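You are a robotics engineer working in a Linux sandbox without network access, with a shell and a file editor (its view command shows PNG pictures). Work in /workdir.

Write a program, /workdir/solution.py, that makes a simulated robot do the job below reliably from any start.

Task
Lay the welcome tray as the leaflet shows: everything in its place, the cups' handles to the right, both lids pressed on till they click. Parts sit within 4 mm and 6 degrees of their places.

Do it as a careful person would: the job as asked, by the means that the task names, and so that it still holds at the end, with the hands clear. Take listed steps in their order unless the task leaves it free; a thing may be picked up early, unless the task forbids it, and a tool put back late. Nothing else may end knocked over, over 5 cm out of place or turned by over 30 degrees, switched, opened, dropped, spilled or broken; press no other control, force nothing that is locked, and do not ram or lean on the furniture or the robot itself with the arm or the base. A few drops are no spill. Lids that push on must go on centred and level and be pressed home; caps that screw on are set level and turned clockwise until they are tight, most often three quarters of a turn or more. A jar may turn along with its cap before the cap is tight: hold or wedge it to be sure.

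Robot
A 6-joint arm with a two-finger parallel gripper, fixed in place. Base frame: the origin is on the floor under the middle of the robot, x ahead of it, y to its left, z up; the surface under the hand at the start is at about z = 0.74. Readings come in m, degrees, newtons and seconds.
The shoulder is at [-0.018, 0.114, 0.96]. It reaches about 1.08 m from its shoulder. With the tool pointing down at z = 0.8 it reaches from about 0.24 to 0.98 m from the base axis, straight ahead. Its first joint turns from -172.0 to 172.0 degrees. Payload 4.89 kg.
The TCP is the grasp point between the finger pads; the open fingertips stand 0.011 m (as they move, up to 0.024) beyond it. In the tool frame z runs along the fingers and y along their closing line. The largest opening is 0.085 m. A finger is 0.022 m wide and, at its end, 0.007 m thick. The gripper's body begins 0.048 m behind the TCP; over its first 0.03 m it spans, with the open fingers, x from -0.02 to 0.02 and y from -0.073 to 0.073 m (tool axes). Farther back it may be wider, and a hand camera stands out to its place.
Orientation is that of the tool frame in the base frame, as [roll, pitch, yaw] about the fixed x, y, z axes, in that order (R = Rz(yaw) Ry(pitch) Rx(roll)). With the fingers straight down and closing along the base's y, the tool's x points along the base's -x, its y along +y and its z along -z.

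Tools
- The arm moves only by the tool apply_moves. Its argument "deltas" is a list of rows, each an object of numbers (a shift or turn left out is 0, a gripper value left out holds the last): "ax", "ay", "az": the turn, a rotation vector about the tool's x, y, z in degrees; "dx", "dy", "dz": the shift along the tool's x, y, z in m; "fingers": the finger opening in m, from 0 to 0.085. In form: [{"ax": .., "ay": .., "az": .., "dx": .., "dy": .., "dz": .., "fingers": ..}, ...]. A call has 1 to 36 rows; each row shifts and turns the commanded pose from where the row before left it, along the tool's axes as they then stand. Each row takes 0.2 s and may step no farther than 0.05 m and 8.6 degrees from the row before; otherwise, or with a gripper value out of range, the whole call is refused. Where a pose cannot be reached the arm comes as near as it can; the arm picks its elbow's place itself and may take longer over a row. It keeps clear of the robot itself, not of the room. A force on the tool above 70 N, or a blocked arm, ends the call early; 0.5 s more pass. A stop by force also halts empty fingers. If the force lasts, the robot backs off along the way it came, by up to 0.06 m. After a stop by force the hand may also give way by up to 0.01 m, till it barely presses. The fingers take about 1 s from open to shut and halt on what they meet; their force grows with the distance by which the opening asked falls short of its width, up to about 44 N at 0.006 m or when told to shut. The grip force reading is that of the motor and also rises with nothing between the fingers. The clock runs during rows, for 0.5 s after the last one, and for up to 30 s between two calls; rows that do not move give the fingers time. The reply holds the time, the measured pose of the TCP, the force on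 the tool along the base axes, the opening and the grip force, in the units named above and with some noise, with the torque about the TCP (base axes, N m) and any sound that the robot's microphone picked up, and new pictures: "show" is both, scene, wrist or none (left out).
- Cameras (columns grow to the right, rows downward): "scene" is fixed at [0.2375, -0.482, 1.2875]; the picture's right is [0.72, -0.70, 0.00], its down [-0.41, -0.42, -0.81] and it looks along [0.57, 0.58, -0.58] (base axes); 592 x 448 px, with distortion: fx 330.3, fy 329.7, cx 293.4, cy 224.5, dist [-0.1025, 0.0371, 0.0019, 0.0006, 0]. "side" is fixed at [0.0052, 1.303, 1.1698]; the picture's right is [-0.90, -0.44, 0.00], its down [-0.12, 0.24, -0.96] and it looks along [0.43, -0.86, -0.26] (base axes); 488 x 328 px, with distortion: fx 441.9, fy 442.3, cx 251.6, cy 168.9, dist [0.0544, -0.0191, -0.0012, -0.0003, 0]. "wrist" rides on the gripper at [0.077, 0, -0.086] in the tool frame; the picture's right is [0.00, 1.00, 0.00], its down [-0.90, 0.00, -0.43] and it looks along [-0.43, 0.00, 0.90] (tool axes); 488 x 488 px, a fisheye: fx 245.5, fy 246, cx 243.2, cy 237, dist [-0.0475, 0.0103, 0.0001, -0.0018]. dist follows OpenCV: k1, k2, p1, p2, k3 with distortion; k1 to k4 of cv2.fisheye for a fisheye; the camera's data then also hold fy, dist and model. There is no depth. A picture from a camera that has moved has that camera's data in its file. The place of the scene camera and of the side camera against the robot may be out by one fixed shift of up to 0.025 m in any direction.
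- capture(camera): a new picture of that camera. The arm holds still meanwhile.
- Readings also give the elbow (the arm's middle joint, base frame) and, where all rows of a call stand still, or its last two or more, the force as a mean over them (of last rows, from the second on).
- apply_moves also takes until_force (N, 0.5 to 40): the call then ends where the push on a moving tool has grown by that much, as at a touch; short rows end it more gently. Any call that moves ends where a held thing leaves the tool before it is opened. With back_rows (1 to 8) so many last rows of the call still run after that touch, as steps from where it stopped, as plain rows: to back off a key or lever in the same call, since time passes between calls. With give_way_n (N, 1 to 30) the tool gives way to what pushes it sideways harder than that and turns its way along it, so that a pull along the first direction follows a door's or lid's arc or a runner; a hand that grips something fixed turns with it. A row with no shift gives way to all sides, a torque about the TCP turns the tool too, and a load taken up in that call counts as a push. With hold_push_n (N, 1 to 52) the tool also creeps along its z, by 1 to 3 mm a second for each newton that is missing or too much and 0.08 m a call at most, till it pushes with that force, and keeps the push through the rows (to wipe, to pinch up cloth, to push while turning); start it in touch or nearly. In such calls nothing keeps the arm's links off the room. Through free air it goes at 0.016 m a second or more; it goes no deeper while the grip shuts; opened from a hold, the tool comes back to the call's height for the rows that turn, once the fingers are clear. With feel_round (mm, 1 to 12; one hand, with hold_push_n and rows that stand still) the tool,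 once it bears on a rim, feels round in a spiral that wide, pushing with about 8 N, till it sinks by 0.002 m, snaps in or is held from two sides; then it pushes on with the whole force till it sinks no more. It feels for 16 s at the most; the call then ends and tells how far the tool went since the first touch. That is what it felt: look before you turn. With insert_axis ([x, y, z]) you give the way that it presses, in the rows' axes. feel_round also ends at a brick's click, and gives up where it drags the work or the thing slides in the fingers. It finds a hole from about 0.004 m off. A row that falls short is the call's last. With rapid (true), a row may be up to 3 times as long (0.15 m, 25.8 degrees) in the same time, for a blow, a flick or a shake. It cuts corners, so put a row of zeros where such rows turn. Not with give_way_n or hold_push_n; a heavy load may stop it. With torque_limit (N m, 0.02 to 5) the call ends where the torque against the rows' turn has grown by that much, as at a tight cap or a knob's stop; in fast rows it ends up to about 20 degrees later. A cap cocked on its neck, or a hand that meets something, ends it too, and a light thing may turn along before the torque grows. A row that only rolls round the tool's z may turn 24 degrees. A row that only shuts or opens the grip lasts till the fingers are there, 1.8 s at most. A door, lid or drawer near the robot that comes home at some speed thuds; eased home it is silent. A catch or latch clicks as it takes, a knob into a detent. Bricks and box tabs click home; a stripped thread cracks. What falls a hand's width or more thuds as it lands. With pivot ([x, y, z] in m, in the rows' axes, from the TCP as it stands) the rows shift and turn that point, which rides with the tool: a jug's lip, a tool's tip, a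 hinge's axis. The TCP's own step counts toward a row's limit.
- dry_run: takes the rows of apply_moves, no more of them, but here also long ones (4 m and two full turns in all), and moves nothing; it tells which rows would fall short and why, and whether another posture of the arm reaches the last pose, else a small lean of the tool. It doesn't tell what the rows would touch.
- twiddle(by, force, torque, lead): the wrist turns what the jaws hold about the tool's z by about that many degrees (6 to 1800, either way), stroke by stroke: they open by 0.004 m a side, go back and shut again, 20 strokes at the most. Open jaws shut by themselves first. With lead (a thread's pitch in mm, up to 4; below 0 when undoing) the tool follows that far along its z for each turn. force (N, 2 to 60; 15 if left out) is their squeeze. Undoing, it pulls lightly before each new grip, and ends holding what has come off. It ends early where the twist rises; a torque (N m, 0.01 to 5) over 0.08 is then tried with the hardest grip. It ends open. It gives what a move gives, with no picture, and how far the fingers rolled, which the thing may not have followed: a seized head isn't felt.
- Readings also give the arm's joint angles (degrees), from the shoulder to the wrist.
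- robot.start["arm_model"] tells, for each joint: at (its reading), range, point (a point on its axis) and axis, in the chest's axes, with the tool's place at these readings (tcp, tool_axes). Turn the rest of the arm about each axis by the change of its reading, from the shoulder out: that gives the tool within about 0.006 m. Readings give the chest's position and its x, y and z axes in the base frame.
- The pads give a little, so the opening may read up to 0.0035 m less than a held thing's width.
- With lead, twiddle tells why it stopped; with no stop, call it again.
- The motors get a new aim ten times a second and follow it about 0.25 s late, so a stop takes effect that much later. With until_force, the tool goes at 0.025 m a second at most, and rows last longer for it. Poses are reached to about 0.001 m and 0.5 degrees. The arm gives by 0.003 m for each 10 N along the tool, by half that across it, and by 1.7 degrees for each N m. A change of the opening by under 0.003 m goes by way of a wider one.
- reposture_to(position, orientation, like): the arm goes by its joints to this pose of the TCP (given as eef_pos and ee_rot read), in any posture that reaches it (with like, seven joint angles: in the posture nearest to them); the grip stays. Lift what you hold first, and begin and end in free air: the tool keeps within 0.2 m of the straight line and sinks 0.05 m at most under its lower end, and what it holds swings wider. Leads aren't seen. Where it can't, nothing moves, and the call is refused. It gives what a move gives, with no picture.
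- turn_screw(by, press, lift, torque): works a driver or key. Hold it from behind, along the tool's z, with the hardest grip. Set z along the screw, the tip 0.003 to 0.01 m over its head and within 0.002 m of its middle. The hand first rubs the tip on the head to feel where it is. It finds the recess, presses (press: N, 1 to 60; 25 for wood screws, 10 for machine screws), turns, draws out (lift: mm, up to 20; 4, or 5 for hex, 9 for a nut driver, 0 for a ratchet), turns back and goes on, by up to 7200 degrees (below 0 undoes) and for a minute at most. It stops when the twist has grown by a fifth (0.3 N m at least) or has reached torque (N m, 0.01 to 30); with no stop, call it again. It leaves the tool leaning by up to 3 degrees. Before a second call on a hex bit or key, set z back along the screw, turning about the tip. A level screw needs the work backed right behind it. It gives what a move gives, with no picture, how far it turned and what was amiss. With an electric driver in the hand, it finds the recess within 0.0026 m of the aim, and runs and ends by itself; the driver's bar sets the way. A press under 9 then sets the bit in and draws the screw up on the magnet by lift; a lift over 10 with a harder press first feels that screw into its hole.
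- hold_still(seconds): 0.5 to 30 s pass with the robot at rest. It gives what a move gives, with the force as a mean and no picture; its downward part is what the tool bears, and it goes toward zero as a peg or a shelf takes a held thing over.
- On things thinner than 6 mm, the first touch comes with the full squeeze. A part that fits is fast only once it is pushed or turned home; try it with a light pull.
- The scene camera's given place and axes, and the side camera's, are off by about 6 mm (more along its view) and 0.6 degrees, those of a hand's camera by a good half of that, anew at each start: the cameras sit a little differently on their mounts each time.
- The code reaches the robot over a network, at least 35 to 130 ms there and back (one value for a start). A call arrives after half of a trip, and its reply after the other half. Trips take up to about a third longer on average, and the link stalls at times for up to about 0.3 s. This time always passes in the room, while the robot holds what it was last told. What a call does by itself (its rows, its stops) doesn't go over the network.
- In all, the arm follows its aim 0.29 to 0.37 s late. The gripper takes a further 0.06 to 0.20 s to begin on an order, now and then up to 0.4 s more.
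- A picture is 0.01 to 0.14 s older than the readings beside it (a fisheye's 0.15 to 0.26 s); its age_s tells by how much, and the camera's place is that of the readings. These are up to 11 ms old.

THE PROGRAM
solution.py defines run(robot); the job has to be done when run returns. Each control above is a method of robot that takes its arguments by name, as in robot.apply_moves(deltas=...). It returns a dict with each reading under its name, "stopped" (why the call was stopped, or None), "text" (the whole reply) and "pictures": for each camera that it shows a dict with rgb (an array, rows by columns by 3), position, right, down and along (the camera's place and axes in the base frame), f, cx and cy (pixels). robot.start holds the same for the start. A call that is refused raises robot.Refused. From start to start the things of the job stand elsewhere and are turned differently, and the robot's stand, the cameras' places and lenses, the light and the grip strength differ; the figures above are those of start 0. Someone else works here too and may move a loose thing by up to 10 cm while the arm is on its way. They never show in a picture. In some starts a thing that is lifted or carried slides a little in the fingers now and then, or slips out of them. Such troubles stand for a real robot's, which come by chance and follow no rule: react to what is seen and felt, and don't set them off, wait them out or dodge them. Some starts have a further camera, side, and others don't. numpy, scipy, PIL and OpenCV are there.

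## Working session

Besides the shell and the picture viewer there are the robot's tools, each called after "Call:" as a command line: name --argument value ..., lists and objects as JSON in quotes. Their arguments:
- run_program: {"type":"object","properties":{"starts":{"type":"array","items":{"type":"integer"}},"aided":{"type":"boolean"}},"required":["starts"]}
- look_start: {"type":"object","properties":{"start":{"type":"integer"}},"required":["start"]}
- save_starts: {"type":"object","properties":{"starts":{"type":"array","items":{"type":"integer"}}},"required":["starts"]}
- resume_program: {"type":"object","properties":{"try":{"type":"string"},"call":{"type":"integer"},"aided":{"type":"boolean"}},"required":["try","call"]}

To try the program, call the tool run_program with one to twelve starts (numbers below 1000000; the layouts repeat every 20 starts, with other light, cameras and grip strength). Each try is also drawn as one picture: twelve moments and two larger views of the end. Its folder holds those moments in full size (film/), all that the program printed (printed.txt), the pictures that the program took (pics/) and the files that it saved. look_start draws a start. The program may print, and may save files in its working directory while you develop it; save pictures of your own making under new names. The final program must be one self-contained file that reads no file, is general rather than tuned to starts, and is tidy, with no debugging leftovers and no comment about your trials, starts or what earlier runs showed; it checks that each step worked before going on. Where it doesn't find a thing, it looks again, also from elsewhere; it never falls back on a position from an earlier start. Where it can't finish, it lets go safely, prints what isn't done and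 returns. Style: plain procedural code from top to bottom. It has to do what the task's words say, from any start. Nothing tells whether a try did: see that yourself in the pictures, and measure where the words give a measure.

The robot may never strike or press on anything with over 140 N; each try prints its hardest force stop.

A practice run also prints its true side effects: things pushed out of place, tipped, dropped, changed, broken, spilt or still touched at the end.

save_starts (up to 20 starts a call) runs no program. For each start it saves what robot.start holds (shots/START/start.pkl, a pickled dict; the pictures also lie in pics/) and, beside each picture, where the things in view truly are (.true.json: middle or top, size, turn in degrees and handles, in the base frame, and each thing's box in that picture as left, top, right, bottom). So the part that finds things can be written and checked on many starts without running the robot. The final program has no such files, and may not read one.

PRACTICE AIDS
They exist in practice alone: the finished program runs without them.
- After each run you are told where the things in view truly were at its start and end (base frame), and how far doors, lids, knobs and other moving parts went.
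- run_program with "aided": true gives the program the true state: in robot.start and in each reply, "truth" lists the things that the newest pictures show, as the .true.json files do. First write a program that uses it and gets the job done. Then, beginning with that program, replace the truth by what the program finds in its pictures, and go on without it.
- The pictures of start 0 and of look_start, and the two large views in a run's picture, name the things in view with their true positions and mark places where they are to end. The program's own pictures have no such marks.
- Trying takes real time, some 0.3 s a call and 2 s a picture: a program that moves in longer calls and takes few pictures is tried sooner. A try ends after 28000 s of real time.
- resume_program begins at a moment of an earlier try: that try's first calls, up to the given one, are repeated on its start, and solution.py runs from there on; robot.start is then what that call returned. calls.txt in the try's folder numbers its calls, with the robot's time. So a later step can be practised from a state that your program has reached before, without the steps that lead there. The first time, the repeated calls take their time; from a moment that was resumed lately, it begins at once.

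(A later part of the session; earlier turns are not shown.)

```bash
cd /workdir; cat build.sh; wc -l src/*.py dbg.py; cat src/a_head.py src/b_models.py
```

```text
#!/bin/sh
cd /workdir; cat src/*.py > ${1:-solution.py}; [ -n "$2" ] && cat dbg.py >> ${1:-solution.py}; python3 -m py_compile ${1:-solution.py}
   64 src/a_head.py
  296 src/b_models.py
  233 src/c_vision.py
  106 src/d_find.py
  172 src/e_arm.py
   50 src/f_survey.py
  244 src/g_handle.py
  127 src/h_run.py
   45 dbg.py
 1337 total
"""Lay the welcome tray as the leaflet shows.

Lengths are in m and angles in degrees. A pose is a 4 x 4 matrix in the base frame.
Every thing has its origin in the middle of its foot, with z up through it.
"""
import cv2
import numpy as np
from scipy.spatial.transform import Rotation

TABLE = 0.74
X, Y, Z = np.eye(3)
DOWN = np.diag([-1.0, 1.0, -1.0, 1.0])


# ---------------------------------------------------------------- poses

def shift(x=0.0, y=0.0, z=0.0):
    pose = np.eye(4)
    pose[:3, 3] = x, y, z
    return pose


def turn(axis, degrees):
    pose = np.eye(4)
    pose[:3, :3] = cv2.Rodrigues(np.radians(degrees) * np.asarray(axis, float))[0]
    return pose


def inverse(pose):
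    back = np.eye(4)
    back[:3, :3] = pose[:3, :3].T
    back[:3, 3] = -pose[:3, 3] @ pose[:3, :3]
    return back


def apply(pose, points):
    return np.asarray(points) @ pose[:3, :3].T + pose[:3, 3]


def from_twist(twist):
    """The pose for three shifts and a rotation vector in radians."""
    return shift(*twist[:3]) @ turn(twist[3:], np.degrees(1.0))


def to_twist(pose):
    return np.r_[pose[:3, 3], Rotation.from_matrix(pose[:3, :3]).as_rotvec()]


def unit(vectors):
    return vectors / (np.linalg.norm(vectors, axis=-1, keepdims=True) + 1e-12)


def angle_between(a, b):
    return np.degrees(np.arctan2(np.linalg.norm(np.cross(a, b)), np.dot(a, b)))


def heading(vector):
    return np.degrees(np.arctan2(vector[1], vector[0]))


def wrap(degrees):
    return (degrees + 180.0) % 360.0 - 180.0


# ---------------------------------------------------------------- shapes of the things
#
# solids: boxes and drums, for hiding and for clearance.
# edges:  rows of point, direction, weight, "shows in hue only", side from which it shows.
# skin:   points on the surface, by colour.
# mark:   colour, middle and size of the patch by which the thing is first spotted.
# period: the turn after which it looks the same again, 0 for a round thing.
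# rods:   both ends and the radius of round pieces, whose outline depends on the view.
# holds:  point between the pads, reach of the fingertips past it, width there, turns of the hand.
# hides:  the solids that hide its own edges.

ALL_ROUND = range(0, 360, 15)


def box(x, y, foot, top, half_x, half_y):
    return False, shift(x, y, (foot + top) / 2), np.array([half_x, half_y, (top - foot) / 2])


def drum(foot, top, radius):
    return True, shift(z=(foot + top) / 2), np.array([radius, radius, (top - foot) / 2])


def edge(points, directions, weight=1.0, hue=False, side=0.0):
    rows = np.zeros((len(points), 11))
    rows[:, :3], rows[:, 3:6], rows[:, 6], rows[:, 7], rows[:, 8:] = points, unit(directions), weight, hue, side
    return rows


def line(a, b, step=0.003, **marks):
    a, b = np.array(a, float), np.array(b, float)
    count = max(1, int(np.linalg.norm(b - a) / step))
    return edge(a + (np.arange(count)[:, None] + 1) / (count + 1) * (b - a), b - a, **marks)


def ring(x, y, z, radius, step=0.003, facing=0, stretch=1.0, **marks):
    angles = np.linspace(0, 2 * np.pi, 4 * int(np.pi * radius / step / 2 + 1), endpoint=False)
    out = np.c_[np.cos(angles), np.sin(angles), 0 * angles]
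    scale = [1, stretch, 1]
    return edge(radius * out * scale + [x, y, z], np.cross(Z, out) * scale, side=facing * out, **marks)


def frame(x, y, z, half_x, half_y, facing=0, **marks):
    sides = []
    for out in (X, Y, -X, -Y):
        middle = [x, y, z] + out * [half_x, half_y, 0]
        along = np.cross(Z, out) * [half_x, half_y, 0]
        sides.append(line(middle - along, middle + along, side=facing * out, **marks))
    return np.vstack(sides)


def block(x, y, foot, top, half_x, half_y, **marks):
    posts = [line([x + i * half_x, y + j * half_y, foot], [x + i * half_x, y + j * half_y, top], **marks)
             for i in (-1, 1) for j in (-1, 1)]
    return np.vstack([frame(x, y, top, half_x, half_y, **marks), frame(x, y, foot, half_x, half_y, **marks)] + posts)


def coat(solid, step=0.008):
    """Points all over a solid."""
    is_round, pose, half = solid
    spans = [np.linspace(-1, 1, 2 * int(h / step + 1) + 1)[1::2] * h for h in half]
    points = []
    for axis in (2,) if is_round else (0, 1, 2):
        faces = list(spans)
        faces[axis] = [-half[axis], half[axis]]
        points.append(np.stack(np.meshgrid(*faces), -1).reshape(-1, 3))
    if is_round:
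        points = [points[0][np.hypot(points[0][:, 0], points[0][:, 1]) < 0.9 * half[0]]]
        points += [ring(0, 0, z, half[0], step)[:, :3] for z in spans[2]]
    return apply(pose, np.vstack(points))


def dots(*edges):
    return np.vstack(edges)[:, :3]


def moved_edges(pose, edges):
    return np.c_[apply(pose, edges[:, :3]), edges[:, 3:6] @ pose[:3, :3].T, edges[:, 6:8], edges[:, 8:] @ pose[:3, :3].T]


def shape(solids, edges, skin, mark, period, rods=(), holds=(), hides=None):
    return dict(solids=solids, edges=np.vstack(edges), skin=skin, mark=mark, period=period, rods=rods, holds=holds,
                hides=hides or solids, hull=np.vstack([coat(solid) for solid in solids]))


FLOOR, MAT = 0.008, 0.017
CANISTER_WELLS = [(0.050, 0.090), (0.135, 0.090)]
MILK_WELLS = [(-0.135, 0.017), (-0.045, 0.017), (0.045, 0.017), (0.135, 0.017)]
CUP_WELLS = [(-0.135, -0.075), (0.040, -0.075)]
RACK_WELL = (-0.088, 0.090)
SPOON_RESTS = [(-0.040, -0.0673), (0.140, -0.0673)]


def tray_shape():
    wells = ([(*w, 0.025) for w in CANISTER_WELLS] + [(*w, 0.017) for w in MILK_WELLS]
             + [(*w, 0.0305) for w in CUP_WELLS])
    edges = [frame(0, 0, 0.027, 0.19, 0.135, facing=-1, step=0.008, weight=0.1)]
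    for z, facing in ((MAT, 1), (FLOOR, -1)):
        edges += [ring(x, y, z, r, 0.004, facing, hue=True) for x, y, r in wells]
        edges.append(frame(*RACK_WELL, z, 0.08, 0.03, facing, step=0.004, hue=True))
    floors = dots(frame(*RACK_WELL, 0.012, 0.07, 0.02, step=0.02),
                  *[ring(x, y, 0.012, r - 0.009, 0.015) for x, y, r in wells])
    mat = dots(frame(*RACK_WELL, MAT, 0.088, 0.037, step=0.02), frame(0, 0, MAT, 0.177, 0.122, step=0.03),
               *[ring(x, y, MAT, r + 0.008, 0.02) for x, y, r in wells])
    rim = [box(0, s * 0.132, 0, 0.027, 0.19, 0.003) for s in (-1, 1)]
    rim += [box(s * 0.187, 0, 0, 0.027, 0.003, 0.135) for s in (-1, 1)]
    cradles = []
    for x, y in [(x, y + dy) for x, y in SPOON_RESTS for dy in (0.003, -0.045)]:
        cradles += [box(x, y, MAT, 0.0215, 0.0116, 0.003)] + [box(x + dx, y, MAT, 0.0265, 0.0022, 0.003) for dx in (-0.0094, 0.0094)]
        edges += [frame(x + dx, y, 0.0265, 0.0022, 0.003, step=0.002) for dx in (-0.0094, 0.0094)]
        edges += [frame(x, y, MAT, 0.0116, 0.003, facing=1), frame(x, y, 0.0215, 0.0072, 0.003)]
    return shape([box(0, 0, 0, MAT, 0.19, 0.135)] + rim + cradles, edges, dict(mat=mat, walnut=floors),
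                 ("mat", MAT * Z, 0.07), 360, hides=rim + cradles)


def leaflet_shape():
    board = shift(z=0.134) @ turn(X, 60)
    edges = [frame(0, 0, 0, 0.21, 0.1485, step=0.012), frame(0.125, -0.104, 0, 0.048, 0.035, step=0.005)]
    dark = dots(frame(0.125, -0.104, 0, 0.044, 0.031, step=0.01), frame(-0.025, -0.1, 0, 0.04, 0.01, step=0.01))
    paper = dots(frame(0, 0, 0, 0.205, 0.143, step=0.03), frame(0.125, -0.1, 0, 0.06, 0.043, step=0.02))
    tent = False, board @ shift(z=-0.06), np.array([0.21, 0.1485, 0.06])
    return shape([tent], [moved_edges(board, np.vstack(edges))], dict(mat=apply(board, dark), white=apply(board, paper)),
                 ("mat", apply(board, [0.125, -0.104, 0]), 0.02), 360)


def rack_shape():
    walls = [box(0, s * 0.026, 0, 0.036, 0.079, 0.003) for s in (-1, 1)]
    walls += [box(s * 0.076, 0, 0, 0.036, 0.003, 0.029) for s in (-1, 1)]
    edges = [block(0, 0, 0, 0.036, 0.079, 0.029), frame(0, 0, 0.036, 0.073, 0.023)]
    holds = [((x, 0, 0.03), 0.008, 0.058, (0, 180)) for x in (0, -0.015, 0.015, -0.03, 0.03)]
    holds += [((0, y, 0.027), 0.01, 0.006, (0, 180)) for y in (-0.026, 0.026)]
    return shape(walls + [box(0, 0, 0, 0.004, 0.079, 0.029)], edges, dict(wood=coat(box(0, 0, 0, 0.036, 0.079, 0.029), 0.014)),
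                 ("wood", 0.025 * Z, 0.025), 180, holds=holds)


def divider_shape():
    body = box(0, 0, 0, 0.054, 0.002, 0.025)
    edges = [line([x, -0.021, z], [x, 0.021, z]) for x in (-0.002, 0.002) for z in (0, 0.054)]
    edges += [line([x, y, 0.004], [x, y, 0.05]) for x in (-0.002, 0.002) for y in (-0.025, 0.025)]
    corners = [(np.array([-0.002, y, z]), np.array([0.002, y, z]), 0.004) for y in (-0.021, 0.021) for z in (0.004, 0.05)]
    edgeways = [((x, 0, 0.047), 0.004, 0.05, (0, 180)) for x in (-0.003, 0.003, -0.006, 0.006)]
    cross = [box(0, 0, 0.004, 0.05, 0.002, 0.025), box(0, 0, 0, 0.054, 0.002, 0.021)]
    return shape([body], edges, dict(brown=coat(body)), ("brown", 0.035 * Z, 0.008), 180, corners,
                 [((0, 0, 0.046), 0.008, 0.004, (90, 270))] + edgeways, cross)


def pack_shape(colour):
    body = box(0, 0, 0, 0.072, 0.021, 0.021)
    return shape([body], [block(0, 0, 0.0003, 0.0717, 0.0206, 0.0206)], {colour: coat(body, 0.012)},
                 (colour, 0.05 * Z, 0.012), 90, holds=[((0, 0, 0.056), 0.014, 0.042, range(0, 360, 90))],
                 hides=[box(0, 0, 0.0003, 0.0717, 0.0206, 0.0206)])


def canister_shape(colour):
    body = drum(0, 0.06, 0.024)
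    edges = [ring(0, 0, 0.06, 0.0238), ring(0, 0, 0.06, 0.0206), ring(0, 0, 0, 0.0235, weight=0.3)]
    return shape([body], edges, {colour: coat(body, 0.01)}, (colour, 0.045 * Z, 0.012), 0,
                 [(0.003 * Z, 0.058 * Z, 0.024)], [((0, 0, 0.042), 0.014, 0.048, ALL_ROUND)])


def lid_shape():
    solids = [drum(0, 0.008, 0.0205), drum(0.008, 0.0135, 0.0245), drum(0.0135, 0.026, 0.0075)]
    edges = [ring(0, 0, 0.0135, 0.0245, facing=-1), ring(0, 0, 0.008, 0.0245, facing=1), ring(0, 0, 0.026, 0.0075, 0.002)]
    return shape(solids, edges, dict(wood=coat(solids[1])), ("wood", 0.014 * Z, 0.012), 0,
                 [(0.015 * Z, 0.025 * Z, 0.0078)], [((0, 0, 0.022), 0.006, 0.016, ALL_ROUND)])


def milk_shape():
    solids = [drum(0, 0.027, 0.016), drum(0.027, 0.028, 0.0184)]
    edges = [ring(0, 0, 0.028, 0.0184, 0.002), ring(0, 0, 0.028, 0.0142, 0.002), ring(0, 0, 0, 0.0155, weight=0.2)]
    skin = dict(blue=dots(ring(0, 0, 0.028, 0.0163)), white=np.vstack([coat(solids[0]), dots(ring(0, 0, 0.028, 0.011))]))
    return shape(solids, edges, skin, ("blue", 0.028 * Z, 0.014), 0,
                 [(0.002 * Z, 0.025 * Z, 0.016)], [((0, 0, 0.0265), bite, 0.0368, ALL_ROUND) for bite in (0.0135, 0.008)])


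def cup_shape():
    body, handle = drum(0, 0.072, 0.0297), box(0.0425, 0, 0.02, 0.063, 0.014, 0.004)
    bow = np.array([(31, 0, 59.5), (43, 0, 59.3), (49.5, 0, 55), (52, 0, 48), (52, 0, 35), (47.5, 0, 27), (31, 0, 23.5)]) / 1000
    edges = [ring(0, 0, 0.072, 0.0297), ring(0, 0, 0.072, 0.027), ring(0, 0, 0.002, 0.028, weight=0.2)]
    wall = dots(*[ring(0, 0, z, 0.0297, 0.012) for z in (0.012, 0.036, 0.06)], ring(0, 0, 0.072, 0.0283, 0.012),
                *[line(a, b, 0.002) for a, b in zip(bow, bow[1:])])
    rods = [(0.008 * Z, 0.07 * Z, 0.0297)] + [(a, b, 0.0037) for a, b in zip(bow, bow[1:])]
    return shape([body, handle], edges, dict(teal=wall, glaze=dots(ring(0, 0, 0.072, 0.018, 0.01))),
                 ("teal", 0.04 * Z, 0.018), 360, rods, [((0, 0, 0.054), 0.014, 0.059, ALL_ROUND)], [body])


def spoon_shape():
    handle, bowl = box(0, -0.0225, 0, 0.009, 0.006, 0.0345), box(0, 0.04, 0.001, 0.007, 0.011, 0.017)
    edges = [frame(0, -0.0225, 0.0085, 0.0057, 0.0342, facing=-1), frame(0, -0.0225, 0.0005, 0.0057, 0.0342, facing=1),
             ring(0, 0.0398, 0.007, 0.0117, stretch=1.4, weight=0.5)]
    skin = dict(wood=dots(frame(0, -0.0225, 0.009, 0.003, 0.031, step=0.006)),
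                steel=dots(ring(0, 0.04, 0.007, 0.007, stretch=1.4)))
    holds = [((0, y, 0.005), bite, 0.012, (90, 270)) for bite in (0.005, 0.003) for y in (-0.021, -0.026, -0.016)]
    return shape([handle, bowl], edges, skin, ("wood", np.array([0, -0.0225, 0.009]), 0.008), 360, holds=holds, hides=[handle])


def stand_shape(solids, part, slots, period):
    """A stand is found together with the two parts in its slots."""
    _, pose, half = solids[0]
    edges = [block(0, 0, 0, 2 * half[2], half[0], half[1])] + [moved_edges(slot, part["edges"]) for slot in slots]
    skin = {colour: np.vstack([apply(slot, points) for slot in slots]) for colour, points in part["skin"].items()}
    skin["wood"] = np.vstack([coat(solids[0], 0.012), skin.get("wood", np.zeros((0, 3)))])
    hides = [(False, slot @ pose, half) for slot in slots for _, pose, half in part["hides"]]
    return dict(shape(solids, edges, skin, ("wood", 2 * half[2] * Z, 0.02), period, hides=solids[:1] + hides), slots=slots)


SHAPES = {"tray": tray_shape(), "leaflet": leaflet_shape(), "rack": rack_shape(), "divider": divider_shape(),
          "red pack": pack_shape("red"), "green pack": pack_shape("green"), "yellow pack": pack_shape("yellow"),
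          "coffee canister": canister_shape("coffee"), "sugar canister": canister_shape("white"),
          "lid": lid_shape(), "milk": milk_shape(), "cup": cup_shape(), "spoon": spoon_shape()}
SHAPES["divider stand"] = stand_shape([box(0, 0, 0, 0.016, 0.045, 0.032)], SHAPES["divider"],
                                      [shift(x, 0, 0.004) for x in (-0.024, 0.024)], 180)
SHAPES["spoon stand"] = stand_shape([box(0, 0, 0, 0.004, 0.0355, 0.0335)] + [box(0, y, 0, 0.015, 0.033, 0.003) for y in (-0.024, 0.024)],
                                    SHAPES["spoon"], [shift(x, 0.021, 0.01) for x in (-0.022, 0.022)], 360)


def new_thing(kind, pose):
    """base: what it has been put on. lost: it is not where it was. failed: grasps that did not work."""
    return dict(kind=kind, shape=SHAPES[kind], pose=pose, base=None, lost=False, failed=[])


def solids_of(things, key="solids"):
    return [(is_round, thing["pose"] @ pose, half) for thing in things
            for is_round, pose, half in thing["shape"][key]]


def distance_to(solids, points):
    """How far each point is from the nearest of the solids; below 0 inside."""
    nearest = np.ones(len(points))
    for is_round, pose, half in solids:
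        gaps = np.abs((points - pose[:3, 3]) @ pose[:3, :3])
        gaps = np.c_[np.hypot(gaps[:, 0], gaps[:, 1]), gaps[:, 2]] - half[1:] if is_round else gaps - half
        nearest = np.minimum(nearest, np.linalg.norm(np.maximum(gaps, 0), axis=1) + np.minimum(gaps.max(1), 0))
    return nearest


def hidden(solids, points, eye, margin=-0.0004):
    """Which points lie behind one of the solids, seen from the eye."""
    behind = np.zeros(len(points), bool)
    for is_round, pose, half in solids:
        half = np.maximum(half + margin, 1e-4)
        start = (points - pose[:3, 3]) @ pose[:3, :3]
        ray = (eye - pose[:3, 3]) @ pose[:3, :3] - start + 1e-9
        a, b = (-half - start) / ray, (half - start) / ray
        enter, leave = np.minimum(a, b).max(1), np.maximum(a, b).min(1)
        if is_round:
            length = (ray[:, :2] ** 2).sum(1)
            closest = -(start[:, :2] * ray[:, :2]).sum(1) / length
            spread = np.sqrt(np.maximum(closest ** 2 - ((start[:, :2] ** 2).sum(1) - half[0] ** 2) / length, 0))
            enter, leave = np.maximum(enter, closest - spread), np.minimum(leave, closest + spread)
        behind |= (leave > np.maximum(enter, 0)) & (enter < 1)
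    return behind


# ---------------------------------------------------------------- shape of the hand

CAMERA = shift(0.077, 0, -0.086) @ turn(Y, -25.55) @ turn(Z, 90)


def fingertip(opening):
    """How far the fingertips stand beyond the TCP."""
    return np.interp(opening, [0, 0.02, 0.04, 0.06, 0.075, 0.085], [0.0239, 0.0241, 0.0227, 0.0188, 0.0146, 0.0112])


def finger_links(opening):
    """One finger as bars in the tool frame: both ends as (y, z), radius, half width along x."""
    y, z = opening / 2, fingertip(opening)
    knuckle = [np.interp(opening, [0, 0.045, 0.085], values) for values in ([0.056, 0.063, 0.066], [-0.064, -0.08, -0.098])]
    return [((y + 0.0035, z - 0.0035), (y + 0.0035, z - 0.036), 0.0035, 0.011),
            ((y + 0.008, z - 0.013), (y + 0.008, z - 0.04), 0.004, 0.009),
            ((y + 0.007, z - 0.043), (0.0127, -0.076), 0.007, 0.0195),
            ((y + 0.025, z - 0.049), knuckle, 0.007, 0.0135),
            ((y + 0.009, z - 0.043), (y + 0.025, z - 0.049), 0.007, 0.0135)]


def hand_solids(opening):
    solids = [box(0, 0, -0.1, -0.05, 0.02, 0.024), box(0, 0, -0.1, -0.06, 0.02, 0.036)]
    for side in (-1, 1):
        for a, b, radius, width in finger_links(opening):
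            a, b = np.array([0, side * a[0], a[1]]), np.array([0, side * b[0], b[1]])
            pose = shift(*(a + b) / 2) @ turn(X, np.degrees(np.arctan2(a[1] - b[1], b[2] - a[2])))
            solids.append((False, pose, np.array([width, radius, np.linalg.norm(b - a) / 2 + radius])))
    return solids


def hand_balls(opening):
    """The hand as balls in the tool frame: x, y, z, radius. The finger pads come first."""
    balls = []
    for a, b, radius, width in finger_links(opening):
        for y, z in np.linspace(a, b, 6):
            balls += [(x, side * y, z, radius) for side in (-1, 1) for x in np.linspace(radius - width, width - radius, 3)]
    balls += [(x, y, -0.06, 0.012) for x in (-0.009, 0.009) for y in (-0.018, 0, 0.018)]
    balls += [(0, 0, z, 0.042) for z in (-0.11, -0.14, -0.17, -0.2)] + [(0, 0, -0.242, 0.06)]
    balls += [(-0.04, 0, -0.1, 0.022), (0.055, 0, -0.112, 0.015), (0.082, 0, -0.098, 0.026)]
    return np.array(balls)
```

```bash
cd /workdir; cat src/c_vision.py src/d_find.py
```

```text
# ---------------------------------------------------------------- pictures

# Colours against the table's: middle and spread of log(red / green), log(blue / green), log(brightness).
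COLOURS = {
    "mat": [((-0.035, 0.115, -1.2), (0.04, 0.05, 0.35))],
    "walnut": [((0.15, -0.02, -1.1), (0.06, 0.09, 0.4))],
    "wood": [((0.18, -0.24, -0.5), (0.045, 0.07, 0.3))],
    "brown": [((0.19, -0.17, -1.0), (0.05, 0.08, 0.35))],
    "coffee": [((0.2, -0.14, -1.2), (0.07, 0.08, 0.45)), ((0.07, -0.05, -0.8), (0.025, 0.04, 0.35)),
               ((0.33, -0.22, -1.5), (0.05, 0.07, 0.4))],
    "red": [((0.85, 0.0, -0.8), (0.25, 0.08, 0.4))],
    "green": [((-0.5, -0.34, -0.75), (0.17, 0.1, 0.4))],
    "yellow": [((0.15, -1.1, -0.45), (0.06, 0.25, 0.4))],
    "white": [((-0.015, 0.06, -0.2), (0.025, 0.04, 0.25)), ((-0.04, 0.16, 0.1), (0.04, 0.05, 0.25))],
    "blue": [((-0.25, 0.44, -0.3), (0.1, 0.12, 0.3)), ((-0.55, 0.66, -0.5), (0.15, 0.12, 0.3))],
    "teal": [((-0.35, 0.07, -0.65), (0.14, 0.06, 0.35))],
    "glaze": [((-0.08, 0.08, -0.6), (0.04, 0.04, 0.4))],
    "steel": [((-0.045, 0.09, -0.3), (0.025, 0.04, 0.35))]}


def project(view, points):
    """Pixels of base frame points in the hand's fisheye picture."""
    seen = (points - view["eye"]) @ view["axes"].T
    off = np.hypot(seen[..., 0], seen[..., 1]) + 1e-12
    angle = np.arctan2(off, seen[..., 2])
    k, squared = view["dist"], np.minimum(angle, 1.3) ** 2
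    scale = angle * (1 + squared * (k[0] + squared * (k[1] + squared * (k[2] + squared * k[3])))) / off
    return seen[..., :2] * scale[..., None] * view["focal"] + view["centre"]


def pixel_slopes(view, points):
    """Pixels of the points, and their change per m along x, y and z."""
    pixels = project(view, points[:, None] + np.vstack([np.zeros(3), 1e-5 * np.eye(3)]))
    return pixels[:, 0], (pixels[:, 1:] - pixels[:, :1]) / 1e-5


def sample(image, pixels, smooth=cv2.INTER_LINEAR):
    """Values of an image at a two-dimensional array of pixels."""
    return cv2.remap(image, pixels.astype(np.float32), None, smooth)


def mount_view(view, mount):
    """Place the view's camera, given the error of its mount (a pose in the camera's own axes)."""
    camera = view["given"] @ mount
    view["eye"], view["axes"] = camera[:3, 3], camera[:3, :3].T


def make_view(picture, tool, opening, mount):
    """The hand camera's picture with its place, and a mask of the pixels that the hand leaves free."""
    view = dict(given=tool @ CAMERA, rgb=picture["rgb"].astype(np.float32), dist=picture["dist"], maps={},
                focal=np.array([picture["f"], picture["fy"]]), centre=np.array([picture["cx"], picture["cy"]]))
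    mount_view(view, mount)
    height, width = view["rgb"].shape[:2]
    free = np.zeros((height, width), np.uint8)
    cv2.circle(free, (width // 2, height // 2), int(0.47 * min(height, width)), 1, -1)
    for _, pose, half in hand_solids(opening):
        corners = np.stack(np.meshgrid(*[np.linspace(-h, h, 3) for h in half]), -1).reshape(-1, 3)
        outline = cv2.convexHull(np.round(project(view, apply(tool @ pose, corners))).astype(np.int32))
        cv2.fillConvexPoly(free, outline, 0)
    free[int(0.8 * height):] = 0
    view["free"] = cv2.erode(free, np.ones((3, 3))).astype(np.float32)
    return view


def table_colour(views):
    """The commonest bright colour where the table is."""
    spots = np.stack(np.meshgrid(np.arange(0.45, 0.9, 0.01), np.arange(-0.7, 0.7, 0.01), [TABLE]), -1)[:, :, 0]
    colours = []
    for view in views:
        pixels = project(view, spots)
        colours.append(sample(view["rgb"], pixels)[sample(view["free"], pixels) > 0.99])
    colours = np.vstack(colours)
    colours = colours[colours[:, 1] > np.median(colours[:, 1])]
    warmth = np.log(colours[:, 1] / (colours[:, 2] + 1))
    return np.median(colours[warmth > np.percentile(warmth, 30)], axis=0)


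def develop(view, table):
    """Add the pictures that the searches work on: colour against the table's, and edges."""
    rgb = view["rgb"] / table.astype(np.float32)
    red, green, blue = cv2.split(cv2.GaussianBlur(rgb, (0, 0), 0.6))
    light = (red + green + blue) / 3
    view["tint"] = np.log(np.dstack([(red + 0.03) / (green + 0.03), (blue + 0.03) / (green + 0.03), light + 0.03]))
    view["tones"] = np.dstack([light, 1.5 * (red - green), 1.5 * (green - blue)])
    view["hue"] = 2 * (red * 1.08 - blue * 0.8)
    level = cv2.GaussianBlur(light, (0, 0), 2.0) + 0.15
    dx, dy = (cv2.Sobel(view["tones"], cv2.CV_32F, *order, scale=1 / 8) / level[..., None] for order in ((1, 0), (0, 1)))
    tensor = np.dstack([(dx * dx - dy * dy).sum(2), 2 * (dx * dy).sum(2), (dx * dx + dy * dy).sum(2)])
    tensor = cv2.GaussianBlur(tensor, (0, 0), 0.7)
    view["grain"] = tensor[..., :2] / (tensor[..., 2:] + 0.025 ** 2)
    view["busy"] = np.minimum(1, 4 * cv2.GaussianBlur(np.linalg.norm(view["grain"], axis=2), (0, 0), 6))
    return view


def colour_map(view, colour):
    """How well each pixel fits the colour, from 0 to 1."""
    if colour not in view["maps"]:
        best = 0
        for middle, spread in COLOURS[colour]:
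            best = np.maximum(best, 1 / (1 + (((view["tint"] - np.float32(middle)) / np.float32(spread)) ** 2).sum(2) ** 2 / 25))
        view["maps"][colour] = best
    return view["maps"][colour]


# ---------------------------------------------------------------- fitting a shape to its edges

def outline(thing, eye):
    """The thing's edges that face the eye, in the base frame."""
    local_eye = apply(inverse(thing["pose"]), eye)
    edges = [thing["shape"]["edges"]]
    for a, b, radius in thing["shape"]["rods"]:
        axis = unit(b - a)
        towards = local_eye - a - (local_eye - a) @ axis * axis
        inside = radius / np.linalg.norm(towards)
        for side in (-1, 1) if inside < 0.9 else ():
            out = radius * (inside * unit(towards) + side * np.sqrt(1 - inside ** 2) * np.cross(axis, unit(towards)))
            edges.append(line(a + out, b + out))
    edges = np.vstack(edges)
    edges = moved_edges(thing["pose"], edges[((local_eye - edges[:, :3]) * edges[:, 8:]).sum(1) >= 0])
    return edges[~hidden(solids_of([thing], "hides"), edges[:, :3], eye)]


def in_sight(view, points, others):
    if not len(points):
        return np.zeros(0, bool)
    return (sample(view["free"], project(view, points)[None])[0] > 0.99) & ~hidden(others, points, view["eye"], 0.002)


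def blockers(thing, things, view):
    """The solids of other things that may stand between the thing and the eye."""
    a, ray = thing["pose"][:3, 3], view["eye"] - thing["pose"][:3, 3]
    width = np.linalg.norm(thing["shape"]["hull"], axis=1).max()
    near = []
    for solid in solids_of([other for other in things if other is not thing]):
        middle = solid[1][:3, 3] - a
        if np.linalg.norm(middle - np.clip(middle @ ray / (ray @ ray), 0, 1) * ray) < width + np.linalg.norm(solid[2]):
            near.append(solid)
    return near


def edges_in_view(thing, view, others, most=1000):
    """Points, marks, pixels, pixel slopes and picture normals of the edges that show."""
    edges = outline(thing, view["eye"])
    edges = edges[in_sight(view, edges[:, :3], others)]
    edges = edges[::len(edges) // most + 1]
    pixels, slopes = pixel_slopes(view, edges[:, :3])
    along = unit(np.einsum("ni,nij->nj", edges[:, 3:6], slopes))
    return edges, pixels, slopes, np.c_[along[:, 1], -along[:, 0]]


def edge_misses(thing, view, others, reach):
    """For each edge point: its place, its pixels across the edge per m, the miss in pixels, a weight."""
    edges, pixels, slopes, normals = edges_in_view(thing, view, others)
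    if not len(edges):
        return np.zeros((0, 3)), np.zeros((0, 3)), np.zeros(0), np.zeros(0)
    steps = np.arange(-reach - 2, reach + 2.01, 0.25)
    strip = pixels[:, None] + steps[:, None] * normals[:, None]
    along = np.c_[-normals[:, 1], normals[:, 0]][:, None]
    tones, hue = (sum(sample(view[key], strip + k * along, cv2.INTER_CUBIC) for k in (-1, 0, 1)) / 3 for key in ("tones", "hue"))
    rise = np.where(edges[:, 7:8] > 0, np.abs(hue[:, 4:] - hue[:, :-4]), np.linalg.norm(tones[:, 4:] - tones[:, :-4], axis=2))
    steps = steps[2:-2]
    strength = rise / (tones[..., 0].mean(1, keepdims=True) + 0.15)
    is_peak = np.zeros(rise.shape, bool)
    is_peak[:, 2:-2] = (rise[:, 2:-2] >= rise[:, 1:-3]) & (rise[:, 2:-2] > rise[:, 3:-1])
    merit = is_peak * sample(view["free"], strip)[:, 2:-2] * strength / (strength + 0.08) * np.exp(-0.5 * (steps / reach) ** 2)
    rows, best = np.arange(len(edges)), np.clip(merit.argmax(1), 2, len(steps) - 3)
    before, peak, after = (rise[rows, best + k] for k in (-2, 0, 2))
    miss = steps[best] + np.clip(0.25 * (after - before) / np.maximum(2 * peak - before - after, 1e-6), -0.4, 0.4)
    clear = (merit.max(1) > 0) * strength[rows, best] ** 2 / (strength[rows, best] ** 2 + 0.04 ** 2)
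    return edges[:, :3], np.einsum("nij,nj->ni", slopes, normals), miss, clear * edges[:, 6]


def twist_rows(points, slopes, pivot):
    """How the misses change with a twist of the points in the pivot's frame."""
    return np.c_[slopes @ pivot[:3, :3], np.cross(points - pivot[:3, 3], slopes) @ pivot[:3, :3]]


def robust_step(rows, misses, weights, spread, so_far, tolerance):
    """The least squares step that heeds misses within the tolerance and the expected spread."""
    step = np.zeros(rows.shape[1])
    for _ in range(6):
        heed = weights / (1 + ((misses - rows @ step) / tolerance) ** 2)
        step = np.linalg.solve((rows.T * heed) @ rows + np.diag(spread ** -2.0), (rows.T * heed) @ misses - so_far / spread ** 2)
    return step


def spread_of(x=0.0, y=0.0, z=0.0, about_x=0.0, about_y=0.0, about_z=0.0):
    return np.maximum(np.r_[x, y, z, np.radians([about_x, about_y, about_z])], 1e-7)


def fit(thing, views, things, spread, pivot=None, reaches=(4, 3, 2, 1.5)):
    """Move the thing onto its edges in the views, within the spread about the pivot."""
    pivot = shift(*thing["pose"][:3, 3]) if pivot is None else pivot
    start, twist = thing["pose"], np.zeros(6)
    others = [blockers(thing, things, view) for view in views]
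    for reach in reaches:
        found = [edge_misses(thing, view, near, reach) for view, near in zip(views, others)]
        points, slopes, misses, weights = (np.concatenate(column) for column in zip(*found))
        twist += robust_step(twist_rows(points, slopes, pivot), misses, weights, spread, twist, reach / 3)
        thing["pose"] = pivot @ from_twist(twist) @ inverse(pivot) @ start


def fit_on_table(thing, views, things, **options):
    fit(thing, views, things, spread_of(0.02, 0.02, about_z=10 if thing["shape"]["period"] or lying(thing) else 0), **options)


def lying(thing):
    return abs(thing["pose"][2, 2]) < 0.8


def fit_mount(things, views, mount, reaches):
    """Find the error of the camera's mount together with the things' places on the table."""
    spread = np.r_[spread_of(0.01, 0.01, 0.01, 1, 1, 1), np.tile(spread_of(0.02, 0.02, about_z=5), len(things))]
    for reach in reaches:
        pivots, found = [shift(*thing["pose"][:3, 3]) for thing in things], []
        for view in views:
            for index, (thing, pivot) in enumerate(zip(things, pivots), 1):
                points, slopes, misses, weights = edge_misses(thing, view, blockers(thing, things, view), reach)
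                rows = np.zeros((len(points), len(spread)))
                rows[:, :6] = -twist_rows(points, slopes, view["given"] @ mount)
                rows[:, 6 * index:6 * index + 6] = twist_rows(points, slopes, pivot)
                found.append((rows, misses, weights))
        rows, misses, weights = (np.concatenate(column) for column in zip(*found))
        so_far = np.r_[to_twist(mount), np.zeros(6 * len(things))]
        steps = robust_step(rows, misses, weights, spread, so_far, reach / 3).reshape(-1, 6)
        mount = mount @ from_twist(steps[0])
        for thing, pivot, step in zip(things, pivots, steps[1:]):
            thing["pose"] = pivot @ from_twist(step) @ inverse(pivot) @ thing["pose"]
        for view in views:
            mount_view(view, mount)
    return mount


# ---------------------------------------------------------------- finding things

CERTAIN, LIKELY, PRESENT, ABSENT = 0.66, 0.53, 0.45, 0.3


def middle_of(thing):
    return apply(thing["pose"], thing["shape"]["mark"][1])


def best_views(views, point, count):
    """The views that show the point largest."""
    shown = [view for view in views if in_sight(view, point[None], [])[0]]
    return sorted(shown, key=lambda view: np.linalg.norm(view["eye"] - point))[:count]


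def likeness(thing, views, things, shifts=np.zeros((1, 3)), most=500):
    """How well the views show the thing's edges and colours, from 0 to 1, for each shift of it."""
    edge_sum, edge_count, skin_sum, skin_count = 0.0, 3.0, {}, {}
    for view in views:
        others = blockers(thing, things, view)
        edges, pixels, slopes, normals = edges_in_view(thing, view, others, most)
        if len(edges):
            grain = sample(view["grain"], pixels + np.tensordot(shifts, slopes, (1, 1))).reshape(len(shifts), -1)
            doubled = np.c_[normals[:, 0] ** 2 - normals[:, 1] ** 2, 2 * normals[:, 0] * normals[:, 1]]
            edge_sum, edge_count = edge_sum + grain @ (doubled * edges[:, 6:7]).ravel(), edge_count + edges[:, 6].sum()
        for colour, points in thing["shape"]["skin"].items():
            points = apply(thing["pose"], points)
            points = points[in_sight(view, points, others) & ~hidden(solids_of([thing], "hides"), points, view["eye"])]
            if len(points):
                pixels, slopes = pixel_slopes(view, points[::2 * len(points) // most + 1])
                fits = sample(colour_map(view, colour), pixels + np.tensordot(shifts, slopes, (1, 1)))
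                skin_sum[colour] = skin_sum.get(colour, 0) + fits.sum(1)
                skin_count[colour] = skin_count.get(colour, 0.5) + len(pixels)
    skins = [skin_sum[colour] / skin_count[colour] for colour in skin_sum] or [np.zeros(len(shifts))]
    return np.sqrt(np.maximum(edge_sum / edge_count + 0.05, 0) / 1.05 * np.prod(skins, axis=0) ** (1 / len(skins)))


def likely_spots(colour, height, size, views, things, middle, span):
    """Where, at that height, the colour and edges come together and no other thing is known; the best first."""
    steps = np.arange(-span, span, 0.004)
    spots = np.stack(np.meshgrid(middle[0] + steps, middle[1] + steps, [height]), -1)[:, :, 0]
    total, weight = 0.0, 0.5
    for view in views:
        pixels = project(view, spots)
        seen = sample(view["free"], pixels) * (0.4 / np.linalg.norm(spots - view["eye"], axis=2)) ** 4
        total, weight = total + seen * sample(colour_map(view, colour) * view["busy"], pixels), weight + seen
    likely = cv2.GaussianBlur(total / weight, (0, 0), size / 0.004)
    peaks = (likely == cv2.dilate(likely, np.ones((5, 5)))) & (likely > 0.04)
    spots = spots[peaks][np.argsort(-likely[peaks])]
    return spots[distance_to(solids_of(things), spots) > 0.002]


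def sweep(kind, rest, spot, views, things):
    """The thing, resting in that way, turned and shifted to where it best explains the views round the spot."""
    shape = SHAPES[kind]
    mark = apply(rest, shape["mark"][1]) * [1, 1, 0]
    size = np.linalg.norm((apply(rest, shape["hull"]) - mark)[:, :2], axis=1).max()
    step, span = np.clip(size / 30, 0.002, 0.005), np.clip(2 * shape["mark"][2], 0.02, 0.07)
    shifts = np.stack(np.meshgrid(*[np.arange(-span, span + step / 2, step)] * 2, [0]), -1).reshape(-1, 3)
    period = shape["period"] if rest[2, 2] > 0.8 else 360
    best = -1, None
    for yaw in np.arange(0, max(period, 1), np.clip(np.degrees(0.006 / size), 4, 12)):
        thing = new_thing(kind, shift(*spot[:2]) @ turn(Z, yaw) @ shift(*-mark) @ rest)
        scores = likeness(thing, views, things, shifts, most=70)
        if scores.max() > best[0]:
            best = scores.max(), shift(*shifts[scores.argmax()]) @ thing["pose"]
    return new_thing(kind, best[1])


def overlaps(thing, things):
    """Whether the thing takes up room that another one has."""
    return np.mean(distance_to(solids_of(things), apply(thing["pose"], thing["shape"]["hull"])) < -0.002) > 0.04


def fit_askew(thing, views, things):
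    """The thing at any height and tilt, if that explains the views clearly better."""
    other = dict(thing)
    middle = shift(*apply(thing["pose"], thing["shape"]["hull"].mean(0)))
    fit(other, views, things, spread_of(0.01, 0.01, 0.01, 10, 10, 10), middle, (6, 5, 4, 3, 2, 1.5))
    other["likeness"] = likeness(other, views, things)[0] - 0.04
    return other if other["likeness"] > thing["likeness"] else thing


def search(kind, rests, views, things, middle, span, askew=False):
    """The thing of that kind that the views show best within the span round the middle, besides the known things."""
    colour, mark, size = SHAPES[kind]["mark"]
    parts = [thing for thing in things if thing["shape"]["holds"] or not askew]
    best = dict(likeness=0.0)
    for rest in rests:
        tries = 5 if askew else 8 if SHAPES[kind]["period"] else 60
        for spot in likely_spots(colour, apply(rest, mark)[2], size, views, things, middle, span)[:tries]:
            near = best_views(views, spot, 3)
            if not near:
                continue
            thing = sweep(kind, rest, spot, near, things)
            fit_on_table(thing, near, things)
            thing["likeness"] = likeness(thing, near, things)[0]
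            if askew and thing["likeness"] > ABSENT:
                thing = fit_askew(thing, near, things)
            if thing["likeness"] > best["likeness"] and not overlaps(thing, parts):
                best = thing
            if best["likeness"] > CERTAIN and not askew:
                return best
    return best
```

```bash
cd /workdir; cat src/e_arm.py src/f_survey.py
```

```text
# ---------------------------------------------------------------- the arm

SHOULDER = np.array([0.06, 0.0, 0.96])
WIDE = 0.085


class Setback(Exception):
    """A step did not go as it should."""


def raised(pose, height):
    return shift(z=height) @ pose


def wrist_of(position, axis):
    """The wrist's centre, and the sideways and inward directions of the arm there."""
    centre = position - 0.242 * axis
    out = centre - SHOULDER
    swing = np.arctan2(out[1], out[0]) - np.arcsin(min(1.0, 0.1333 / np.hypot(out[0], out[1])))
    side = np.array([-np.sin(swing), np.cos(swing), 0.0])
    return centre, side, unit(np.cross(side, axis))


def roll_of(pose):
    """The angle of the last joint."""
    inward = wrist_of(pose[:3, 3], pose[:3, 2])[2]
    return np.degrees(np.arctan2(-inward @ pose[:3, 1], inward @ pose[:3, 0]))


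def reachable(pose, slack=0.0):
    centre, side, inward = wrist_of(pose[:3, 3], pose[:3, 2])
    stretch = np.linalg.norm(centre + 0.0997 * inward - 0.1333 * side - SHOULDER)
    return (0.16 - slack < stretch < 0.797 + slack and np.hypot(*(centre - SHOULDER)[:2]) > 0.21 - slack
            and abs(roll_of(pose)) < 160 + 1000 * slack)


def pose_between(a, b, share):
    """A pose on the straight way from a to b, on which the last joint keeps within its range."""
    position, axis = a[:3, 3] + share * (b - a)[:3, 3], unit(a[:3, 2] + share * (b - a)[:3, 2])
    inward = wrist_of(position, axis)[2]
    pose = shift(*position)
    pose[:3, :3] = np.c_[inward, np.cross(axis, inward), axis]
    return pose @ turn(Z, (1 - share) * roll_of(a) + share * roll_of(b))


def poses_along(stops, pace):
    """Poses through the stops, at most the pace apart and turned by at most 8 degrees from one to the next."""
    poses = [stops[0]]
    for a, b in zip(stops, stops[1:]):
        count, excess = 0, 2.0
        while excess > 1:
            count = max(count + 1, int(count * excess))
            leg = [a] + [pose_between(a, b, (k + 1) / count) for k in range(count)]
            steps = np.array([to_twist(inverse(p) @ q) for p, q in zip(leg, leg[1:])])
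            excess = max(np.linalg.norm(steps[:, :3], axis=1).max() / pace, np.linalg.norm(steps[:, 3:], axis=1).max() / 0.14)
        poses += leg[1:]
    return poses


def take_reading(job, reply):
    job["reading"] = reply
    job["tool"] = shift(*reply["eef_pos"])
    job["tool"][:3, :3] = Rotation.from_euler("xyz", reply["ee_rot"], degrees=True).as_matrix()
    sounds = " ".join(line for line in reply["text"].splitlines() if line.startswith("heard"))
    job["heard"] = job["heard"] or "snap" in sounds or "click" in sounds
    if job["held"]:
        job["held"]["pose"] = job["tool"] @ job["in hand"]
        if reply["opening"] < job["grip"] - 0.003 or "left the tool" in (reply["stopped"] or ""):
            job["held"]["lost"], job["held"] = True, None
            raise Setback("it slipped out of the fingers")


def send(job, rows, **options):
    """Run the rows; True if they ran to their end."""
    for first in range(0, len(rows), 36):
        take_reading(job, job["robot"].apply_moves(deltas=rows[first:first + 36], **options))
        if job["reading"]["stopped"]:
            return False
    return True


def move(job, stops, pace=0.04, **options):
    """Take the tool through the stops; True if nothing stopped it."""
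    poses = poses_along([job["tool"]] + stops, pace)
    steps = [to_twist(inverse(a) @ b) for a, b in zip(poses, poses[1:])]
    rows = [dict(zip(("dx", "dy", "dz", "ax", "ay", "az"), np.r_[step[:3], np.degrees(step[3:])].tolist())) for step in steps]
    return send(job, rows, **options)


def set_fingers(job, opening):
    send(job, [{"fingers": float(np.clip(opening, 0, WIDE))}, {"dz": 0.0}])


def look(job):
    """A picture from the hand at rest."""
    send(job, [{"dz": 0.0}] * 2, show="wrist")
    view = make_view(job["reading"]["pictures"]["wrist"], job["tool"], job["reading"]["opening"], job["mount"])
    return view if job["table"] is None else develop(view, job["table"])


# ---------------------------------------------------------------- keeping clear

def obstacles(job, but=()):
    """The solids of the table, of the wall behind the leaflet and of the things."""
    things = [thing for thing in job["things"] if not any(thing is other for other in but)]
    walls = [box(thing["pose"][0, 3] + 0.68, 0, 0, 2, 0.5, 2) for thing in things if thing["kind"] == "leaflet"]
    return solids_of(things) + walls + [box(0, 0, 0, TABLE, 2, 2)]


def clearance(poses, balls, solids):
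    """The smallest gap between the solids and the wrist or the balls, which ride with the tool, at the poses."""
    centres, radii = [], []
    for pose in poses:
        centre, side, inward = wrist_of(pose[:3, 3], pose[:3, 2])
        centres += [apply(pose, balls[:, :3]), centre + 0.0997 * inward - np.outer([0, 0.07, 0.14], side)]
        radii += [balls[:, 3], np.full(3, 0.06)]
    centres, radii = np.vstack(centres), np.concatenate(radii)
    low, high = (centres - radii[:, None]).min(0), (centres + radii[:, None]).max(0)
    near = [solid for solid in solids
            if np.linalg.norm(solid[1][:3, 3] - np.clip(solid[1][:3, 3], low, high)) < np.linalg.norm(solid[2]) + 0.03]
    return (distance_to(near, centres) - radii).min()


def loose_things(job):
    return [thing for thing in job["things"] if thing["shape"]["holds"] and not thing["base"] and thing is not job["held"]]


def haunts(job):
    """Drums that cover wherever the loose things may have been moved to unseen."""
    drums = []
    for thing in loose_things(job):
        top = min(apply(thing["pose"], thing["shape"]["hull"])[:, 2].max(), TABLE + 0.09)
        drums.append((True, shift(*thing["pose"][:2, 3], TABLE), np.array([0.15, 0.15, top - TABLE])))
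    return drums


def travel(job, goal):
    """Go up, across and down to the goal by the lowest way that keeps clear of everything."""
    start, held = job["tool"], job["held"]
    balls = hand_balls(job["reading"]["opening"])
    if held:
        hull = apply(job["in hand"], held["shape"]["hull"])
        balls = np.vstack([balls, np.c_[hull, np.zeros(len(hull))]])
    solids = obstacles(job, [held]) + haunts(job)
    lowest = max(min(start[2, 3], goal[2, 3]), 0 if held else TABLE + 0.12)
    ways = [(rise + 0.5 * inward, rise, inward) for rise in np.arange(0, 0.32, 0.01) for inward in (0, 0.1, 0.2, 0.3)]
    for _, rise, inward in sorted(ways):
        ends = [raised(pose, max(0, lowest + rise - pose[2, 3])) for pose in (start, goal)]
        detour = [shift(-inward) @ pose_between(*ends, 0.5)] if inward else []
        across = poses_along(ends[:1] + detour + ends[1:], 0.02)
        if all(reachable(pose, 0.008) for pose in across) and clearance(across, balls, solids) > 0.015:
            for stops in (ends[:1], detour + ends[1:], [goal]):
                if np.abs(stops[-1] - job["tool"]).max() > 0.004 and not move(job, stops, 0.025 if held else 0.04):
                    raise Setback(job["reading"]["stopped"])
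            if np.linalg.norm((job["tool"] - goal)[:3, 3]) > 0.006:
                raise Setback("the arm fell short")
            return
    raise Setback("there is no clear way")


def look_at(job, spot, height, yaw=0.0):
    """A picture of the spot on the table from that height, as steeply as the arm's reach and the room allow."""
    for lean in range(0, 50, 8):
        for facing in (yaw, heading(np.array(spot[:2]) - SHOULDER[:2])):
            eye = shift(*spot[:2], TABLE + height) @ turn(Z, facing) @ shift(-height * np.tan(np.radians(5 + lean)))
            pose = eye @ DOWN @ turn(Y, -lean) @ shift(*-CAMERA[:3, 3])
            if reachable(pose) and clearance([pose], hand_balls(WIDE), obstacles(job)) > 0.02:
                travel(job, pose)
                return [look(job)]
    return []


# ---------------------------------------------------------------- taking stock

ON_TABLE = [shift(z=TABLE)]
STOCK = (["red pack", "green pack", "yellow pack", "cup", "cup", "coffee canister", "sugar canister"] + 4 * ["milk"]
         + ["rack", "lid", "lid", "divider stand", "spoon stand"])


def find_tray(job):
    """Look along the table till the tray shows; gives the pictures taken."""
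    views = []
    for row in ([(0.5, 0.4), (0.5, 0.0), (0.5, -0.4)], [(0.55, -0.75), (0.55, -0.2), (0.55, 0.2), (0.55, 0.75)]):
        for spot in row if job["tool"][1, 3] > 0 else row[::-1]:
            views += look_at(job, spot, 0.39)
        job["table"] = table_colour(views)
        views = [develop(view, job["table"]) for view in views]
        tray = search("tray", ON_TABLE, views, [], (0.6, 0.0), 0.8)
        if tray["likeness"] > 0.45:
            job["things"].append(tray)
            job["tray"] = tray
            return views
    raise Setback("the tray was not found")


def take_stock(job):
    """Find the tray, the camera's true mount and all the things."""
    views = find_tray(job)
    middle, things = job["tray"]["pose"][:2, 3].copy(), job["things"]
    for offset, height, yaw in (((0, 0.1), 0.3, -90), ((-0.04, 0), 0.22, 0), ((0, -0.1), 0.3, 90), ((0.05, 0), 0.39, 0)):
        views += look_at(job, middle + offset, height, yaw)
    job["mount"] = fit_mount(things, views, job["mount"], (7, 5, 3, 2, 1.5))
    leaflet = search("leaflet", ON_TABLE, views, things, middle + (0.33, 0), 0.25)
    if leaflet["likeness"] > 0.4:
        things.append(leaflet)
    missing = list(STOCK)
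    for tour in ([(-0.08, -0.4), (0.18, -0.4), (0.18, 0.42), (-0.08, 0.42)],
                 [(-0.15, 0.55), (0.05, 0.3), (0.3, 0.5), (-0.15, 0), (0.3, -0.5), (0.05, -0.3), (-0.15, -0.55)]):
        for offset in tour if missing else []:
            views += look_at(job, middle + offset, 0.33 if leaflet["likeness"] > 0.4 else 0.39)
        for kind in list(missing):
            thing = search(kind, ON_TABLE, views, things, middle, 0.7)
            if thing["likeness"] > LIKELY:
                things.append(thing)
                missing.remove(kind)
    job["mount"] = fit_mount(things, views, job["mount"], (3, 2, 1.5))
    places = [thing["pose"][:2, 3] for thing in things if thing["kind"] != "leaflet"]
    job["area"] = np.min(places, axis=0), np.max(places, axis=0)
    for stand in list(things):
        things += [new_thing(stand["kind"].split()[0], stand["pose"] @ slot) for slot in stand["shape"].get("slots", [])]
```

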